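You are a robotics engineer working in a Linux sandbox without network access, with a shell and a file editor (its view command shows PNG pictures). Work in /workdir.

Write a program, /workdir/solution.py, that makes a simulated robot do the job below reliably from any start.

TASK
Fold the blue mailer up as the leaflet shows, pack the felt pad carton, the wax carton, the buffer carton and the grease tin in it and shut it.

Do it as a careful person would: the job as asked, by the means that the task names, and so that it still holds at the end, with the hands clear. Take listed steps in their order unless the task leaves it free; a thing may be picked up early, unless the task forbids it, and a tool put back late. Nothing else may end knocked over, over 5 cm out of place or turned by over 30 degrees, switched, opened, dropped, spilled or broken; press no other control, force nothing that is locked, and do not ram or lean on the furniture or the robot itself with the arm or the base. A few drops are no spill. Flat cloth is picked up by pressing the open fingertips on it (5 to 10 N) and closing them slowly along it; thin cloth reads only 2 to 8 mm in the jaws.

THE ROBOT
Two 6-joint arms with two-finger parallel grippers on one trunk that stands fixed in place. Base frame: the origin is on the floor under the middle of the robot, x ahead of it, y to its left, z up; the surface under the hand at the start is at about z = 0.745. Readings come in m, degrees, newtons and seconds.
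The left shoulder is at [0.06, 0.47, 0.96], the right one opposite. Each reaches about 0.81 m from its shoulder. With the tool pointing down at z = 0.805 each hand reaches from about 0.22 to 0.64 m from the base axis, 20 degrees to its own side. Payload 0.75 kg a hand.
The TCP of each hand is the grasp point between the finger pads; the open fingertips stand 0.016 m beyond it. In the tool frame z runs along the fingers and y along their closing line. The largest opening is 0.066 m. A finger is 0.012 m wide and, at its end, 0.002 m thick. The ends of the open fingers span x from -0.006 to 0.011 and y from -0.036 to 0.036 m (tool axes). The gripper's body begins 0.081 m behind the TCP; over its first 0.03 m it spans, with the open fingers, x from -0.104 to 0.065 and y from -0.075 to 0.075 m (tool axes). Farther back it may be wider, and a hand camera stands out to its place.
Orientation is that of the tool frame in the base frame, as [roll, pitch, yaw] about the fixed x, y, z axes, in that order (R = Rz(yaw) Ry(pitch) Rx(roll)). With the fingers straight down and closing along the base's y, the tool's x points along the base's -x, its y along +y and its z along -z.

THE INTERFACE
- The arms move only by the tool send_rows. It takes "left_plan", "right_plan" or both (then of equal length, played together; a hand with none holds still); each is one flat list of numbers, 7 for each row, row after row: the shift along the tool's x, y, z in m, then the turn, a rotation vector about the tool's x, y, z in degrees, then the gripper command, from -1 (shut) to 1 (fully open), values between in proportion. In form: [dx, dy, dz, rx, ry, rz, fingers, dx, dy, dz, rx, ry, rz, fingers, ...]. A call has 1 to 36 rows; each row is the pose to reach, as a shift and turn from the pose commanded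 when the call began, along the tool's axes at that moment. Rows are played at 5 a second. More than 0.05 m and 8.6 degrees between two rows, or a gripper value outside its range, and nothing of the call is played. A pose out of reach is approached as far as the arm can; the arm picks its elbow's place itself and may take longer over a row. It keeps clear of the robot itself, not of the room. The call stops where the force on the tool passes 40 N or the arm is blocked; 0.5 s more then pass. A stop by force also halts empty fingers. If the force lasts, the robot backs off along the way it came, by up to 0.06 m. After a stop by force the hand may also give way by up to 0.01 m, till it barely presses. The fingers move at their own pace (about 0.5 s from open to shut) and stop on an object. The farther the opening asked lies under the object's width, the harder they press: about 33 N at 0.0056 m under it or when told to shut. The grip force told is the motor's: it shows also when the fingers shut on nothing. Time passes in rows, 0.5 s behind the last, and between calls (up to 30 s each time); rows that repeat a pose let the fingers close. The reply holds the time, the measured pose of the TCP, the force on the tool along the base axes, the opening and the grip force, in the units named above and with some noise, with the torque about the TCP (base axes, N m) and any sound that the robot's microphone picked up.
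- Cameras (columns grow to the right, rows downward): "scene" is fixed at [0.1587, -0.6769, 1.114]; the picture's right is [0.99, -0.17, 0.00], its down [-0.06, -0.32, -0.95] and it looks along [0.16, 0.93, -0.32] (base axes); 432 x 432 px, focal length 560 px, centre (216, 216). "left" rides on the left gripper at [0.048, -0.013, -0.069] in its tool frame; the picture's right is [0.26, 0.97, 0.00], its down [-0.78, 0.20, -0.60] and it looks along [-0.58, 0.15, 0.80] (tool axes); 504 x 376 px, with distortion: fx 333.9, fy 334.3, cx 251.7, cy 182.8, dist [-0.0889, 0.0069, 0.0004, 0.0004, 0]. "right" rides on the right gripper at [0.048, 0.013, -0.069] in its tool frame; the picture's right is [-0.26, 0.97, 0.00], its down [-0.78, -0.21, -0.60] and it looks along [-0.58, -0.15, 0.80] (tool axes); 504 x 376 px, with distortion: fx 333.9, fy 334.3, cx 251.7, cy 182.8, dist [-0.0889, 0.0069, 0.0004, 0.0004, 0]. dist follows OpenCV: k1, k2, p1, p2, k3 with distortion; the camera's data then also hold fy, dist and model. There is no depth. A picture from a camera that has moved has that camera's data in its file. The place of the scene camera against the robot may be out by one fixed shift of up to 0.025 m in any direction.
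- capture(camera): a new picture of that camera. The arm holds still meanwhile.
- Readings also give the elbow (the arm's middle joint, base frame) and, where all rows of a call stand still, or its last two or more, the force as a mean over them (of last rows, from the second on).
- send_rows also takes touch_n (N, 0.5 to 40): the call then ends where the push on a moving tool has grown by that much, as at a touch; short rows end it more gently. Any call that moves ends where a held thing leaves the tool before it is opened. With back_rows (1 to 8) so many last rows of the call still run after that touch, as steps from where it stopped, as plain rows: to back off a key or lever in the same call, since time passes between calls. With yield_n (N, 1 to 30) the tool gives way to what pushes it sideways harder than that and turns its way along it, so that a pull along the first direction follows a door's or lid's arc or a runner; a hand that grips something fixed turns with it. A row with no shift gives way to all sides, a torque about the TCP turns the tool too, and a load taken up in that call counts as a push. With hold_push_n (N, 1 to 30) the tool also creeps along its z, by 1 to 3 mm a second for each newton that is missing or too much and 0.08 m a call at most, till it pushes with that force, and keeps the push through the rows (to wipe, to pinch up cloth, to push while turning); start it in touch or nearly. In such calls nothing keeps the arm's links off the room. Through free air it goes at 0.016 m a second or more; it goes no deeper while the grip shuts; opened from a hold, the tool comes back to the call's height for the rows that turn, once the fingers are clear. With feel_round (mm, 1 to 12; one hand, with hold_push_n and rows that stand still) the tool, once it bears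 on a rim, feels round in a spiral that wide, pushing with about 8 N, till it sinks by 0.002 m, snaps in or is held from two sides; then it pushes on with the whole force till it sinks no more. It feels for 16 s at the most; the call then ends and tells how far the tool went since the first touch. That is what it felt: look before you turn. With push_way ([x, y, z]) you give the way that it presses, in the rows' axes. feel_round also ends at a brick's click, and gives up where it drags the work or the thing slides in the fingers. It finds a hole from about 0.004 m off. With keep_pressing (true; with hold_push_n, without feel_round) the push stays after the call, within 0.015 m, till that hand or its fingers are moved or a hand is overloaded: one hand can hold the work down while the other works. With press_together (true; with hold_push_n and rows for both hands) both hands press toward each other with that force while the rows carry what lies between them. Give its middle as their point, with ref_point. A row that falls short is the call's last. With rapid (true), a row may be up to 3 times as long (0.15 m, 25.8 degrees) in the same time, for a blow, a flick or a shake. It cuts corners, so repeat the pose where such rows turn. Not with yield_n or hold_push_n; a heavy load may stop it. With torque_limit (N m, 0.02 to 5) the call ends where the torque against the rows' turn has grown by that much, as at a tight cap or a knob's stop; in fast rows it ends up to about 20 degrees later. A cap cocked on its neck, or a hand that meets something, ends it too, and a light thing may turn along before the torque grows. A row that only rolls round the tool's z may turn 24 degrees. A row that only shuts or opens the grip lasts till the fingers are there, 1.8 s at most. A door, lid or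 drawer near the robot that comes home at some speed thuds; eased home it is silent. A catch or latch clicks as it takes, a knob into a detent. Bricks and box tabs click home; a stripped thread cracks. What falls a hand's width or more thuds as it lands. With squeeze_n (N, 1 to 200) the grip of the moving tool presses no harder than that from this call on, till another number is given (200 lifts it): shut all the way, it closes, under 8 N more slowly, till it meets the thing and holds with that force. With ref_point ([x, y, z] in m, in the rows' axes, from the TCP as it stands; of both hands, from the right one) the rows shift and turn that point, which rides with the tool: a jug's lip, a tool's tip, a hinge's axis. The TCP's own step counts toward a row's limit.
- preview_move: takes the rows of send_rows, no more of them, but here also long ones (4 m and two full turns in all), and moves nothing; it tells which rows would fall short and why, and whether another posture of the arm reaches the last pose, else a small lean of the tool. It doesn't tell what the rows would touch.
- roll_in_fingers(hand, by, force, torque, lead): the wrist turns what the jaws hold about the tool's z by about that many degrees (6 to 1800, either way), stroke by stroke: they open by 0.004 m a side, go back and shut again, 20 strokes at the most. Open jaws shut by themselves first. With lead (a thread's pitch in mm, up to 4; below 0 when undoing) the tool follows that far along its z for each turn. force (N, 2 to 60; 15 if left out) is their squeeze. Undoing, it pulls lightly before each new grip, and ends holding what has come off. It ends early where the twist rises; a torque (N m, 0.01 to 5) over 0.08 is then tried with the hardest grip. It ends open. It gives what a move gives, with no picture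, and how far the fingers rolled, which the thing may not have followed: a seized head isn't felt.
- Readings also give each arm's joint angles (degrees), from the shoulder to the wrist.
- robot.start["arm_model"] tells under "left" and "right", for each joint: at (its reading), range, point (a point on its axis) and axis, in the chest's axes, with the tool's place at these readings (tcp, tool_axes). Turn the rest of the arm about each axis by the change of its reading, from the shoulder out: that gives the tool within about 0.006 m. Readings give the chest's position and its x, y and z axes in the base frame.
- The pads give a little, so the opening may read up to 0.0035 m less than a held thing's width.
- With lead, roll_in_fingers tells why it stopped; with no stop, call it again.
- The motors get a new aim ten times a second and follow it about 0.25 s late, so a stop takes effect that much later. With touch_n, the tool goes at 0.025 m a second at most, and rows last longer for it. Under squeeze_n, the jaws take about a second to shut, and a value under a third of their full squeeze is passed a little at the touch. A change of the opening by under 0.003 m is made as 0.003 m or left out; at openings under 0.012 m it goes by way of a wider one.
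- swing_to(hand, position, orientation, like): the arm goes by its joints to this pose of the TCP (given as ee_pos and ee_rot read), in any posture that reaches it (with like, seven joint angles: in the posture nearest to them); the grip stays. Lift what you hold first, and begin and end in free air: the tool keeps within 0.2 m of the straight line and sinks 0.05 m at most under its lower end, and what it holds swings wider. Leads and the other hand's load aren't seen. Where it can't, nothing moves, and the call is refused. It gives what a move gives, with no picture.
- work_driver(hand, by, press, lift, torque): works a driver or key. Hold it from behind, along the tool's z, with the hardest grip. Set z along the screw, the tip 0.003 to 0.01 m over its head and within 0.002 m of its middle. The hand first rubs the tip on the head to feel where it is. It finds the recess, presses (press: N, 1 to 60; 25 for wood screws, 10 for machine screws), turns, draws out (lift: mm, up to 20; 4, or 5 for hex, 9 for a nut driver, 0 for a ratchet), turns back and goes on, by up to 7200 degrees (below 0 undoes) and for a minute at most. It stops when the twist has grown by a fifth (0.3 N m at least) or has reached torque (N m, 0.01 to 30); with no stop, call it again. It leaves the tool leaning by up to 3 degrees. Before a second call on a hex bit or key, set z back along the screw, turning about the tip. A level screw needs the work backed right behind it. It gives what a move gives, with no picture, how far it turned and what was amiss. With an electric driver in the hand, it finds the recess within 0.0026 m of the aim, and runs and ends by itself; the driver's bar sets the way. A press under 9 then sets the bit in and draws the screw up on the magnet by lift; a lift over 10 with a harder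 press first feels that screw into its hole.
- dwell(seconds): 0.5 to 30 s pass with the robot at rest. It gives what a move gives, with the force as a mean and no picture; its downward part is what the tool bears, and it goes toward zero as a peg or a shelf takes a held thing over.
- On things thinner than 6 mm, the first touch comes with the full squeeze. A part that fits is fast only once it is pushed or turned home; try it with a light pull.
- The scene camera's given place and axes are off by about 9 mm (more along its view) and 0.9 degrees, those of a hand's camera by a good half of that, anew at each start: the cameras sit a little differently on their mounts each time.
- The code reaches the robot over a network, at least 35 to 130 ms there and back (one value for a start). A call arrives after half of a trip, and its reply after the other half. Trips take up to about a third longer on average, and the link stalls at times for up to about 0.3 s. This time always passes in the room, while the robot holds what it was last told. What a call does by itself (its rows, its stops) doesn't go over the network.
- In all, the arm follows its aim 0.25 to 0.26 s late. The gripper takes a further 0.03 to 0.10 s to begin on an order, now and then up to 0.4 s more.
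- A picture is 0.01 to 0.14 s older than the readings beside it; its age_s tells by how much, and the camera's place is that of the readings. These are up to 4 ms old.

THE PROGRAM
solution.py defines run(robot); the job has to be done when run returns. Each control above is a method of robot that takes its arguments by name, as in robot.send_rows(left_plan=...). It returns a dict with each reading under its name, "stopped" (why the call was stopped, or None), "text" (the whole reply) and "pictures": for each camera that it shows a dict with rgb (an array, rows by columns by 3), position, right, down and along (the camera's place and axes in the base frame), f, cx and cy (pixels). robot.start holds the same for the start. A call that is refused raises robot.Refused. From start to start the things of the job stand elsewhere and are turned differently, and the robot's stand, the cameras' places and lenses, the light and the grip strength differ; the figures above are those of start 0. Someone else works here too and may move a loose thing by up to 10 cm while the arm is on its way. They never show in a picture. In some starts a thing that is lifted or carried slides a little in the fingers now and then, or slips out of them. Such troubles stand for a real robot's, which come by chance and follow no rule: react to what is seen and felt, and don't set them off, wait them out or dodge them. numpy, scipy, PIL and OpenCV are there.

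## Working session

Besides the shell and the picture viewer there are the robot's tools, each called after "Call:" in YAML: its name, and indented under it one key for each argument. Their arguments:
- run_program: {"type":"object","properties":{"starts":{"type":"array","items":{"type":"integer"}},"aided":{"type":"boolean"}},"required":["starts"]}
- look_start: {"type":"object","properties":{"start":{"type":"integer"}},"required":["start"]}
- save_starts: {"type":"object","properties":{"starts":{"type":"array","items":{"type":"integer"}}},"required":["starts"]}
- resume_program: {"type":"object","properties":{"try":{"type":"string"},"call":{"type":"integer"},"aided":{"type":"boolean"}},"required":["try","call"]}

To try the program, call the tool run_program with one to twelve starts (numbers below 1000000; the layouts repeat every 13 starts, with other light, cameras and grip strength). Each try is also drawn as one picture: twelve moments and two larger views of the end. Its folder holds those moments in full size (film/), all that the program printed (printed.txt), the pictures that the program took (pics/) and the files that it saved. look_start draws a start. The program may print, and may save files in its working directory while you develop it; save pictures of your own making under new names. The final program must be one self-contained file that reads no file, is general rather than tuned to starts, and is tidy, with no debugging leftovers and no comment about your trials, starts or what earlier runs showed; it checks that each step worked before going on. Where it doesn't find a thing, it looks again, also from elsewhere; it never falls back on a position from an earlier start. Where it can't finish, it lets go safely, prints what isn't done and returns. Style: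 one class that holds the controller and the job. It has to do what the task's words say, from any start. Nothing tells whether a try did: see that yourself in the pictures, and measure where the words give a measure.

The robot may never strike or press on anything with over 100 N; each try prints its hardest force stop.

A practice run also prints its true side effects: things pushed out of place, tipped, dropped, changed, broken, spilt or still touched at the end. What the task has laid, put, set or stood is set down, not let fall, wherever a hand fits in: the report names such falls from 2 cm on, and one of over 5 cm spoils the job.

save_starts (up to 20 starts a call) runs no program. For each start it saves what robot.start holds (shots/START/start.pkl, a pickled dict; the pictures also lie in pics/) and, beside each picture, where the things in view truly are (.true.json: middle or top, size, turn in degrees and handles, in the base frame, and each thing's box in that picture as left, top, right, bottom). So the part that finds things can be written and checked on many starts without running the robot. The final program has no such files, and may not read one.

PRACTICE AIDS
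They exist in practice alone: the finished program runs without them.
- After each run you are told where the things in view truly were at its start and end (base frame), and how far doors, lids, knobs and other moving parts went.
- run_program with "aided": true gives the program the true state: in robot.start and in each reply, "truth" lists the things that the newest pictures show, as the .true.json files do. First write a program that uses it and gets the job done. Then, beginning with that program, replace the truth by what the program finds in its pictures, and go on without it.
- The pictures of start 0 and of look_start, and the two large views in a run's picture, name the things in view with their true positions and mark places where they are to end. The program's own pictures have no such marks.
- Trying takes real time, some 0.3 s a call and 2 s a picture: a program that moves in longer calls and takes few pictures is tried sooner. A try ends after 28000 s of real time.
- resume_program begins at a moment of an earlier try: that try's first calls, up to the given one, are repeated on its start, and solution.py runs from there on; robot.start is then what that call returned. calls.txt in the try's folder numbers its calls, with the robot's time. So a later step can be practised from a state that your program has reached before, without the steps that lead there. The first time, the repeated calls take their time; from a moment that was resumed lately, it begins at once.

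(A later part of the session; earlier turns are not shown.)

```bash
cd /workdir; wc -l s/*.py; ls runs | tail -5
```

```text
   69 s/00_head.py
   30 s/10_init.py
  150 s/20_geometry.py
  125 s/30_motion.py
  121 s/40_plan.py
  246 s/45_vision.py
   87 s/47_goods.py
  446 s/50_job.py
  266 s/60_steps.py
 1540 total
092_start12
093_start6
094_start6
095_start6
096_start6
```

```bash
cd /workdir; cat s/00_head.py s/10_init.py s/20_geometry.py s/30_motion.py
```

```text
"""Folds a roll-end mailer, packs four goods in it and shuts it.

Lengths are in mm, angles in degrees, forces in N. The mailer's frame has u toward the lid, v to the left
and z up from the table. A panel's angle is 0 when it lies flat in its parent's plane and 90 when folded.
"""
import re

import cv2
import numpy as np
from scipy.sparse.csgraph import dijkstra
from scipy.spatial import cKDTree
from scipy.spatial.distance import cdist
from scipy.spatial.transform import Rotation

HANDS = ("left", "right")
SIDE = {"left": 1, "right": -1}
TABLE = 745.0
CARD = 3.0
OPEN = 66.0
DOWN = np.array([0, 0, -1.0])

# The arms: shoulder places, joint ranges, and how the joints give under weight, friction and load.
SHOULDER = {"left": np.array([60.0, 470, 960]), "right": np.array([60.0, -470, 960])}
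JOINT_RANGE = np.array([[-175, -104, 16, -175, -103, -175], [175, 70, 178, 175, 126, 175]])
STIFFNESS = np.radians([92, 265, 227, 37, 37, 15]) * 1000
FRICTION = np.array([0.22, 0.53, 0.43, 0.2, 0.15, 0.2])
SAG = np.array([0, 0.145, 0.13, 0.75, 0.6, 0]) / 1000
PLATFORM = (172, 840)

# The gripper behind its fingers, as boxes in the tool frame: lowest and highest corner.
HAND_BOXES = np.array([[[-33, -75, -111], [33, 75, -81]], [[-112, -22, -140], [-33, 22, -96]],
                       [[30, -30, -105], [65, 30, -64]], [[-35, -35, -235], [35, 35, -111]]], "f")

# The blank. Each panel: parent, a point of its hinge, its direction away from the hinge, its outline.
EAR = [(63, 100), (124.5, 100), (122.4, 132.2), (108.7, 157.3), (67, 157.3), (63, 155.3)]
PANELS = {
    "base": (None, (0, 0), (0, 0), [(-61.5, -103.4), (61.5, -103.4), (61.5, 103.4), (-61.5, 103.4)]),
    "front wall": ("base", (-61.5, 0), (-1, 0), [(-61.5, 100), (-126.4, 100), (-126.4, -100), (-61.5, -100)]),
    "back wall": ("base", (61.5, 0), (1, 0), [(61.5, -100), (126.3, -100), (126.3, 100), (61.5, 100)]),
    "lid": ("back wall", (126.3, 0), (1, 0), [(126.3, -92), (246.3, -92), (246.3, 92), (126.3, 92)]),
    "flap": ("lid", (246.3, 0), (1, 0), [(246.3, 87), (285.3, 87), (295.2, 83.7), (302.4, 75.4), (304.5, 65),
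             (304.5, -65), (302.4, -75.4), (295.2, -83.7), (285.3, -87), (246.3, -87)])}
for side, sign in SIDE.items():
    for name, parent, hinge, outline in (
            ("front ear", "front wall", 100, [(-u, v) for u, v in EAR]),
            ("back ear", "back wall", 100, EAR),
            ("wing", "lid", 92, [(129.2, 92), (239.5, 92), (219.9, 147.7), (180.1, 147.8), (157.6, 133.3),
                                 (142, 119.1), (133.3, 105.7)]),
            ("outer wall", "base", 103.4, [(-63, 103.4), (63, 103.4), (63, 168.3), (-63, 168.3)]),
            ("wall top", f"{side} outer wall", 168.3, [(-59, 168.3), (59, 168.3), (59, 175), (-59, 175)]),
            ("inner wall", f"{side} wall top", 175, [(-59, 175), (59, 175), (55.9, 238.6), (-55.9, 238.6)])):
        PANELS[f"{side} {name}"] = (parent, (0, sign * hinge), (0, sign), [(u, sign * v) for u, v in outline])

# Two strips that cover the seams of the flat blank, so that it counts as one sheet.
STRIPS = [[(-55, -238), (55, -238), (55, 238), (-55, 238)], [(-116, -86), (285, -86), (285, 86), (-116, 86)]]

# The goods in packing order: length, width, and hue as a direction from the table's colour.
GOODS = {"felt pad carton": (70, 42, 194), "wax carton": (85, 26, 8), "buffer carton": (55, 40, -52),
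         "grease tin": (41, 41, -88)}
SLOTS = dict(zip(GOODS, [(4, -44), (4, 2), (25, 46), (-27, 46)]))
GOODS_HEIGHT = 18.0
BOARD = (280, 150, 9.0)
TABLE_TINT = np.array([1.13, 1, 0.76])

PACKING_PLACE = (400, 70, 30)
SHUTTING_PLACE = (410, 70, -20)


class MailerPacker:
    def __init__(self, robot):
        self.robot = robot
        self.last = robot.start
        self.random = np.random.default_rng(0)
        self.offset = {hand: np.zeros(6) for hand in HANDS}
        self.mount = {camera: np.zeros(6) for camera in (*HANDS, "scene")}
        self.balance = {}
        self.bias = {hand: np.zeros(6) for hand in HANDS}
        self.slack = {hand: np.zeros(6) for hand in HANDS}
        self.force = {hand: np.zeros(3) for hand in HANDS}
        self.opening = {hand: OPEN for hand in HANDS}
        self.sent = {hand: self.read_pose(hand) for hand in HANDS}
        self.joints = {hand: self.read_joints(hand) for hand in HANDS}
        self.place = np.zeros(3)
        self.angles = dict.fromkeys(PANELS, 0.0)
        self.obstacles = {}
        self.carried = None
        self.clicked = False
        self.holder = self.hold = self.home = None
        self.table_end = np.inf
        self.things = {}
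        self.eye = {hand: self.view(hand, robot.start["pictures"][hand])["pose"] for hand in HANDS}
        self.outlines = {name: np.array(panel[3], float) for name, panel in PANELS.items()}
        self.panel_points = {name: self.fill(panel[3]) for name, panel in PANELS.items()}
        self.hand_points = self.hand_surface()
        leans = [(x, y) for x in range(-80, 81, 10) for y in range(-80, 81, 10) if np.hypot(x, y) <= 81]
        self.turns = np.array([self.lean(np.degrees(np.arctan2(y, x)), np.hypot(x, y), 0)
                               @ self.about(2, np.degrees(np.arctan2(y, x)) + spin)
                               for x, y in leans for spin in range(0, 360, 15)])

    # ---- geometry ----

    @staticmethod
    def about(axis, angle):
        """Rotation matrices about the x, y or z axis (0, 1, 2)."""
        angle = np.radians(angle)
        i, j = (axis + 1) % 3, (axis + 2) % 3
        turn = np.zeros(np.shape(angle) + (3, 3))
        turn[..., axis, axis] = 1
        turn[..., i, i] = turn[..., j, j] = np.cos(angle)
        turn[..., j, i], turn[..., i, j] = np.sin(angle), -np.sin(angle)
        return turn

    def lean(self, toward, tilt, roll):
        """A tool whose fingers lean from straight down toward a heading; at roll 0 its camera leads."""
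        return self.about(2, toward) @ self.about(1, -np.asarray(tilt)) @ self.about(2, roll) * [1, -1, -1]

    def links(self, hand, joints):
        """The TCP, the tool's axes, and the origin and frame of each joint."""
        q = np.moveaxis(joints, -1, 0)
        sign = -SIDE[hand]
        frames = [self.about(2, sign * q[0])]
        for axis, angle in ((1, q[1]), (1, q[2] - 90), (0, sign * q[3]), (1, q[4]), (0, sign * q[5])):
            frames.append(frames[-1] @ self.about(axis, angle))
        elbow = SHOULDER[hand] + frames[1] @ [59.55, 0, 300]
        wrist = elbow + frames[2] @ [300, 0, 0]
        origins = [SHOULDER[hand], SHOULDER[hand], elbow, wrist, wrist, wrist]
        return wrist + frames[5] @ [200, 0, 0], frames[5] @ self.about(1, 90), origins, frames

    def pose_of(self, hand, joints):
        """Where the tool truly is when the joints read so."""
        return self.links(hand, joints + self.offset[hand])[:2]

    def joints_for(self, hand, position, axes, near):
        """The joint readings at which the tool truly has this pose; NaN where it is out of reach.

        Of the wrist's two postures, that nearer to the joints given is taken; with near = 1 or -1, that bent so.
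        """
        wrist = position - 200 * axes[..., 2] - SHOULDER[hand]
        x, y, z = np.moveaxis(wrist, -1, 0)
        span, upper = np.linalg.norm(wrist, axis=-1), np.hypot(59.55, 300)
        span = np.where(span < upper + 299, span, np.nan)
        waist, rise = np.degrees(np.arctan2(y, x)), np.degrees(np.arctan2(z, np.hypot(x, y)))
        lift = np.degrees(np.arccos(np.clip((upper ** 2 + span ** 2 - 300 ** 2) / (2 * upper * span), -1, 1)))
        drop = np.degrees(np.arccos(np.clip((300 ** 2 + span ** 2 - upper ** 2) / (600 * span), -1, 1)))
        shoulder = np.degrees(np.arctan2(300, 59.55)) - rise - lift
        rest = self.about(1, rise - drop) @ self.about(2, -waist) @ axes @ self.about(1, -90)
        forearm, pitch, roll = np.degrees([np.arctan2(rest[..., 1, 0], -rest[..., 2, 0]),
                                           np.arccos(np.clip(rest[..., 0, 0], -1, 1)),
                                           np.arctan2(rest[..., 0, 1], rest[..., 0, 2])])
        sign = -SIDE[hand]
        down, up = (np.stack([sign * waist, shoulder, drop - rise - shoulder + 90, sign * a, b, sign * c], -1) - self.offset[hand]
                    for a, b, c in ((forearm, pitch, roll), (forearm % 360 - 180, -pitch, roll % 360 - 180)))
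        if np.ndim(near) == 0:
            return down if near > 0 else up
        return np.where((np.abs(down - near).sum(-1) < np.abs(up - near).sum(-1))[..., None], down, up)

    def to_base(self, points, place=None):
        """Points of the mailer's frame in the robot's base frame."""
        x, y, heading = self.place if place is None else place
        return np.asarray(points, float) @ self.about(2, heading).T + [x, y, TABLE]

    def to_mailer(self, points):
        return (np.asarray(points, float) - [*self.place[:2], TABLE]) @ self.about(2, self.place[2])

    def fold(self, angles):
        """For each panel, the turn and shift that take it from the flat blank to its folded place."""
        frames = {"base": (np.eye(3), np.zeros(3))}
        for name, (parent, hinge, (du, dv), _) in list(PANELS.items())[1:]:
            own = self.about(0, dv * angles[name]) if dv else self.about(1, -du * angles[name])
            hinge = np.array([*hinge, CARD / 2])
            turn, shift = frames[parent]
            frames[name] = (turn @ own, turn @ (hinge - own @ hinge) + shift)
        return frames

    def underside(self, name, u, v, angles):
        """The folded place of a point on a panel's underside, and the way in which a push there folds it."""
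        turn, shift = self.fold({**self.angles, **angles})[name]
        return turn @ [u, v, 0] + shift, turn[:, 2]

    @staticmethod
    def fill(outline):
        """Points along a panel's outline and over its middle plane."""
        outline = np.array(outline, "f")
        (u0, v0), (u1, v1) = outline.min(0), outline.max(0)
        points = [(u, v) for u in np.arange(u0 + 6, u1, 12) for v in np.arange(v0 + 6, v1, 12)
                  if cv2.pointPolygonTest(outline, (float(u), float(v)), False) > 0]
        for a, b in zip(outline, np.roll(outline, 1, 0)):
            points += list(np.linspace(a, b, int(np.linalg.norm(a - b) / 6) + 1, endpoint=False))
        return np.c_[points, np.full(len(points), CARD / 2)]

    @staticmethod
    def hand_distance(x, y, z, opening):
        """How far points of the tool frame lie from the fingers and from the rest of the gripper."""
        back = 16 - z
        taper = np.clip(back, 0, 60)
        across = np.abs(y) - np.float32(opening / 2)
        fingers = np.maximum(np.maximum(-back, back - 97), np.maximum(
            0.93 * (np.abs(x - 2) - 6 - 0.367 * taper),
            np.maximum(0.91 * (across - 2 - 0.45 * taper), 0.1 * taper - across)))
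        body = np.inf
        for low, high in HAND_BOXES:
            (cx, cy, cz), (hx, hy, hz) = (low + high) / 2, (high - low) / 2
            body = np.minimum(body, np.maximum(np.maximum(np.abs(x - cx) - hx, np.abs(y - cy) - hy),
                                               np.abs(z - cz) - hz))
        return fingers, body

    def hand_surface(self):
        """Points on the gripper's body, and on one finger of the shut gripper, in the tool frame."""
        body = np.vstack([np.stack(np.meshgrid(*[np.linspace(a, b, int((b - a) / 22) + 2) for a, b in box.T]),
                                   -1).reshape(-1, 3) for box in HAND_BOXES])
        finger = [(2 + x * (6 + 0.367 * min(back, 60)), y * (2 + 0.45 * min(back, 60)), 16 - back)
                  for back in range(0, 97, 12) for x in (-1, 0, 1) for y in (0, 1)]
        return body, np.array(finger)

    def hand_cloud(self, position, axes, opening):
        body, finger = self.hand_points
        finger = finger + [0, opening / 2, 0]
        return np.vstack([body, finger, finger * [1, -1, 1]]) @ axes.T + position

    def surroundings(self, hand, angles=None, touch=()):
        """Points, in the base frame, on all that a hand has to keep clear of, and on what it may touch."""
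        other = HANDS[hand == "left"]
        clouds = {**self.obstacles, other: self.hand_cloud(*self.pose_of(other, self.read_joints(other)), self.opening[other])}
        for name, (turn, shift) in self.fold({**self.angles, **(angles or {})}).items():
            points = self.panel_points[name] @ turn.T + shift
            clouds[name] = self.to_base(points[points[:, 2] > 2 * CARD])
        return (np.vstack([points for name, points in clouds.items() if name not in touch]),
                np.vstack([np.zeros((0, 3))] + [clouds[name] for name in touch if name in clouds]))

    def room(self, hand, joints, opening, clouds):
        """For arm postures: the gap round the fingers, round the rest, and from fingers to what they may touch."""
        position, axes, origins, _ = self.links(hand, joints + self.offset[hand])
        corners = axes @ self.hand_points[0].T + position[:, :, None]
        body = np.minimum(corners[:, 2] - TABLE - CARD,
                          np.maximum(corners[:, 0] - PLATFORM[0], corners[:, 2] - PLATFORM[1])).min(1)
        body = np.minimum(body, np.maximum(position[:, 0] - PLATFORM[0], position[:, 2] - PLATFORM[1]) - 25)
        body = np.minimum(body, np.linalg.norm((position - SHOULDER[hand])[:, :2], axis=1) - 170)
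        forearm = origins[3] + np.array([0, 0.2, 0.4, 0.6])[:, None, None] * (origins[2] - origins[3])
        body = np.minimum(body, cKDTree(np.vstack(clouds)).query(forearm)[0].min(0) - 45)
        gaps = []
        for points in clouds:
            points = points[cKDTree(position - 100 * axes[..., 2]).query(points, distance_upper_bound=170)[0] < 170]
            local = [points.astype("f") @ axes[..., k].T.astype("f") - (position * axes[..., k]).sum(1).astype("f")
                     for k in range(3)]
            near, rest = (gap.min(0, initial=99) - CARD / 2 for gap in self.hand_distance(*local, opening))
            gaps.append(near)
            body = np.minimum(body, rest)
        return gaps[0], body, gaps[1]

    # ---- moving the arms ----

    @staticmethod
    def other(hand):
        return HANDS[hand == "left"]

    def read_pose(self, hand):
        return (np.array(self.last[f"{hand}_ee_pos"]) * 1000,
                Rotation.from_euler("xyz", self.last[f"{hand}_ee_rot"], degrees=True).as_matrix())

    def read_joints(self, hand):
        """The joint readings, taken from the tool's pose, which is told more finely."""
        position, axes = self.read_pose(hand)
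        near = np.delete(self.last[f"{hand}_joint angles"], 2) - self.offset[hand]
        return self.joints_for(hand, position, axes, near) + self.offset[hand]

    def fingertip(self, hand, finger=0):
        """Where the end of a finger (-1, 1), or the middle between both, now is in the mailer's frame."""
        position, axes = self.pose_of(hand, self.read_joints(hand))
        return self.to_mailer(position + axes @ [2, finger * self.last[f"{hand}_width"] * 500, 16])

    def aim(self, hand, joints, force):
        """The pose to command so that the soft joints come to these readings while the tool pushes so."""
        position, axes, origins, frames = self.links(hand, joints)
        sign = -SIDE[hand]
        pivots = [frame[:, k] * s for frame, k, s in zip(frames, (2, 1, 1, 0, 1, 0), (sign, 1, 1, sign, 1, sign))]
        masses = ((0.79, origins[1] + frames[1] @ [20, 0, 230]), (0.32, origins[2] + frames[2] @ [105, 0, 0]),
                  (0.41, origins[2] + frames[2] @ [250, 0, 0]), (0.115, origins[3] + frames[4] @ [46, 0, 10]),
                  (0.6, position + axes @ [-25, 0, -95]))
        weight = [sum(np.cross(centre - origins[j], [0, 0, -9.81 * mass]) @ pivots[j]
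                      for mass, centre in masses[max(j - 1, 0):]) for j in range(6)]
        load = (np.cross(pivots, position - np.array(origins)) @ force) / STIFFNESS
        return self.links(hand, joints - SAG * weight + FRICTION * self.slack[hand] + load + self.bias[hand])[:2]

    def play(self, hand, rows, rest=1, **how):
        """Sends rows of joint readings, opening and force to one arm; a stop on the way raises RuntimeError."""
        rows = rows + rows[-1:] * rest
        while rows:
            origin, frame = previous = self.sent[hand]
            plan, batch, turned = [], [], np.zeros(3)
            while rows and len(plan) < 36 and np.linalg.norm(turned) < 85:
                joints, opening, force = rows[0]
                self.slack[hand] = np.clip(self.slack[hand] + (joints - self.joints[hand]) / 0.15, -1, 1)
                self.joints[hand], self.opening[hand], self.force[hand] = rows[0]
                position, axes = self.aim(hand, joints, force)
                turn = Rotation.from_matrix(previous[1].T @ axes).as_rotvec(degrees=True)
                length = max(np.linalg.norm(position - previous[0]) / 48, np.linalg.norm(turn) / 7.6)
                share = 1 / max(1, length / (3 if how.get("rapid") else 1))
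                previous = (previous[0] + share * (position - previous[0]),
                            previous[1] @ Rotation.from_rotvec(share * turn, degrees=True).as_matrix())
                turned = Rotation.from_matrix(frame.T @ previous[1]).as_rotvec(degrees=True)
                plan.append([*(frame.T @ (previous[0] - origin) / 1000), *turned, opening / 33 - 1])
                batch.append(rows[0])
                rows = rows[int(share == 1):]
            self.last = self.robot.send_rows(**{f"{hand}_plan": np.ravel(plan).tolist()}, **how)
            self.sent[hand] = previous
            self.clicked |= "click" in self.last["text"]
            stopped = self.last["stopped"] or ("out of reach" if "out of reach" in self.last["text"] else None)
            if stopped:
                aims = {each: (self.joints[each], self.opening[each], self.force[each]) for each in HANDS}
                for each in HANDS:
                    self.anchor(each)
                if "left the tool" not in stopped or self.carried:
                    raise RuntimeError(f"the {hand} arm was stopped: {stopped}")
                self.play(self.other(hand), [aims[self.other(hand)]], 0)
                rows = batch[int(re.search(r"row (\d+)", stopped)[1]) - 1:] + rows

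    def anchor(self, hand):
        """Commands a hand to stay where it is, without a push: after a stop its command is not known."""
        self.swing(hand, self.read_joints(hand))

    def swing(self, hand, joints):
        """Takes an arm by its joints to these readings."""
        self.joints[hand], self.force[hand], self.slack[hand] = joints, np.zeros(3), np.zeros(6)
        position, axes = self.sent[hand] = self.aim(hand, self.joints[hand], self.force[hand])
        self.last = self.robot.swing_to(
            hand=hand, position=(position / 1000).tolist(), like=np.insert(self.joints[hand], 2, 0).tolist(),
            orientation=Rotation.from_matrix(axes).as_euler("xyz", degrees=True).tolist())

    def grip(self, hand, opening, rest=2, squeeze=200):
        """Moves the fingers only."""
        self.play(hand, [(self.joints[hand], opening, self.force[hand])], rest, squeeze_n=squeeze)

    def rows_along(self, hand, targets, pace, degrees=6):
        """The rows that take the TCP along straight lines through (position, axes, opening, force); None if it cannot go so."""
        rows, joints = [], self.joints[hand]
        start = (*self.pose_of(hand, self.joints[hand]), self.opening[hand], self.force[hand])
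        for target in targets:
            turn = Rotation.from_matrix(start[1].T @ target[1]).as_rotvec()
            count = 1 + int(max(np.linalg.norm(target[0] - start[0]) / pace, np.degrees(np.linalg.norm(turn)) / degrees))
            for share in np.arange(1, count + 1) / count:
                position, _, opening, force = (a + share * (b - a) for a, b in zip(start[:4], target))
                axes = start[1] @ Rotation.from_rotvec(share * turn).as_matrix()
                joints = self.joints_for(hand, position, axes, joints)
                rows.append((joints, opening, force))
            start = target
        joints = np.array([self.joints[hand]] + [row[0] for row in rows])
        inside = (joints[1:] > JOINT_RANGE[0] - 2) & (joints[1:] < JOINT_RANGE[1] + 2)
        return rows if inside.all() and np.abs(np.diff(joints, axis=0)).max() < 60 else None

    def follow(self, hand, targets, pace=12, rest=1, rapid=False):
        """Moves the TCP along straight lines, at pace mm a row."""
        rows = self.rows_along(hand, targets, pace, 18 if rapid else 6)
        if not rows:
            raise RuntimeError(f"the {hand} arm cannot follow its way")
        self.play(hand, rows, rest, rapid=rapid)

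    def nudge(self, hand, by=(0, 0, 0), opening=None, force=None, **how):
        """Shifts the hand along the mailer's axes, and changes its opening or its push."""
        position, axes = self.pose_of(hand, self.joints[hand])
        turn = self.about(2, self.place[2])
        self.follow(hand, [(position + turn @ by, axes, self.opening[hand] if opening is None else opening,
                            self.force[hand] if force is None else turn @ force)], **how)

    def settle(self, hand):
        """Trims the aim of a hand in free air till it stands where it should."""
        for _ in range(4):
            wanted, found = self.joints[hand], self.read_joints(hand)
            if np.linalg.norm(self.pose_of(hand, wanted)[0] - self.pose_of(hand, found)[0]) < 0.8:
                break
            error = np.where(np.abs(wanted - found) > 0.06, wanted - found, 0)
            self.bias[hand] += 0.7 * error * (np.abs(self.slack[hand]) > 0.5)
            self.slack[hand] = np.where(error != 0, np.sign(error), self.slack[hand])
            self.play(hand, [(wanted, self.opening[hand], self.force[hand])])
```

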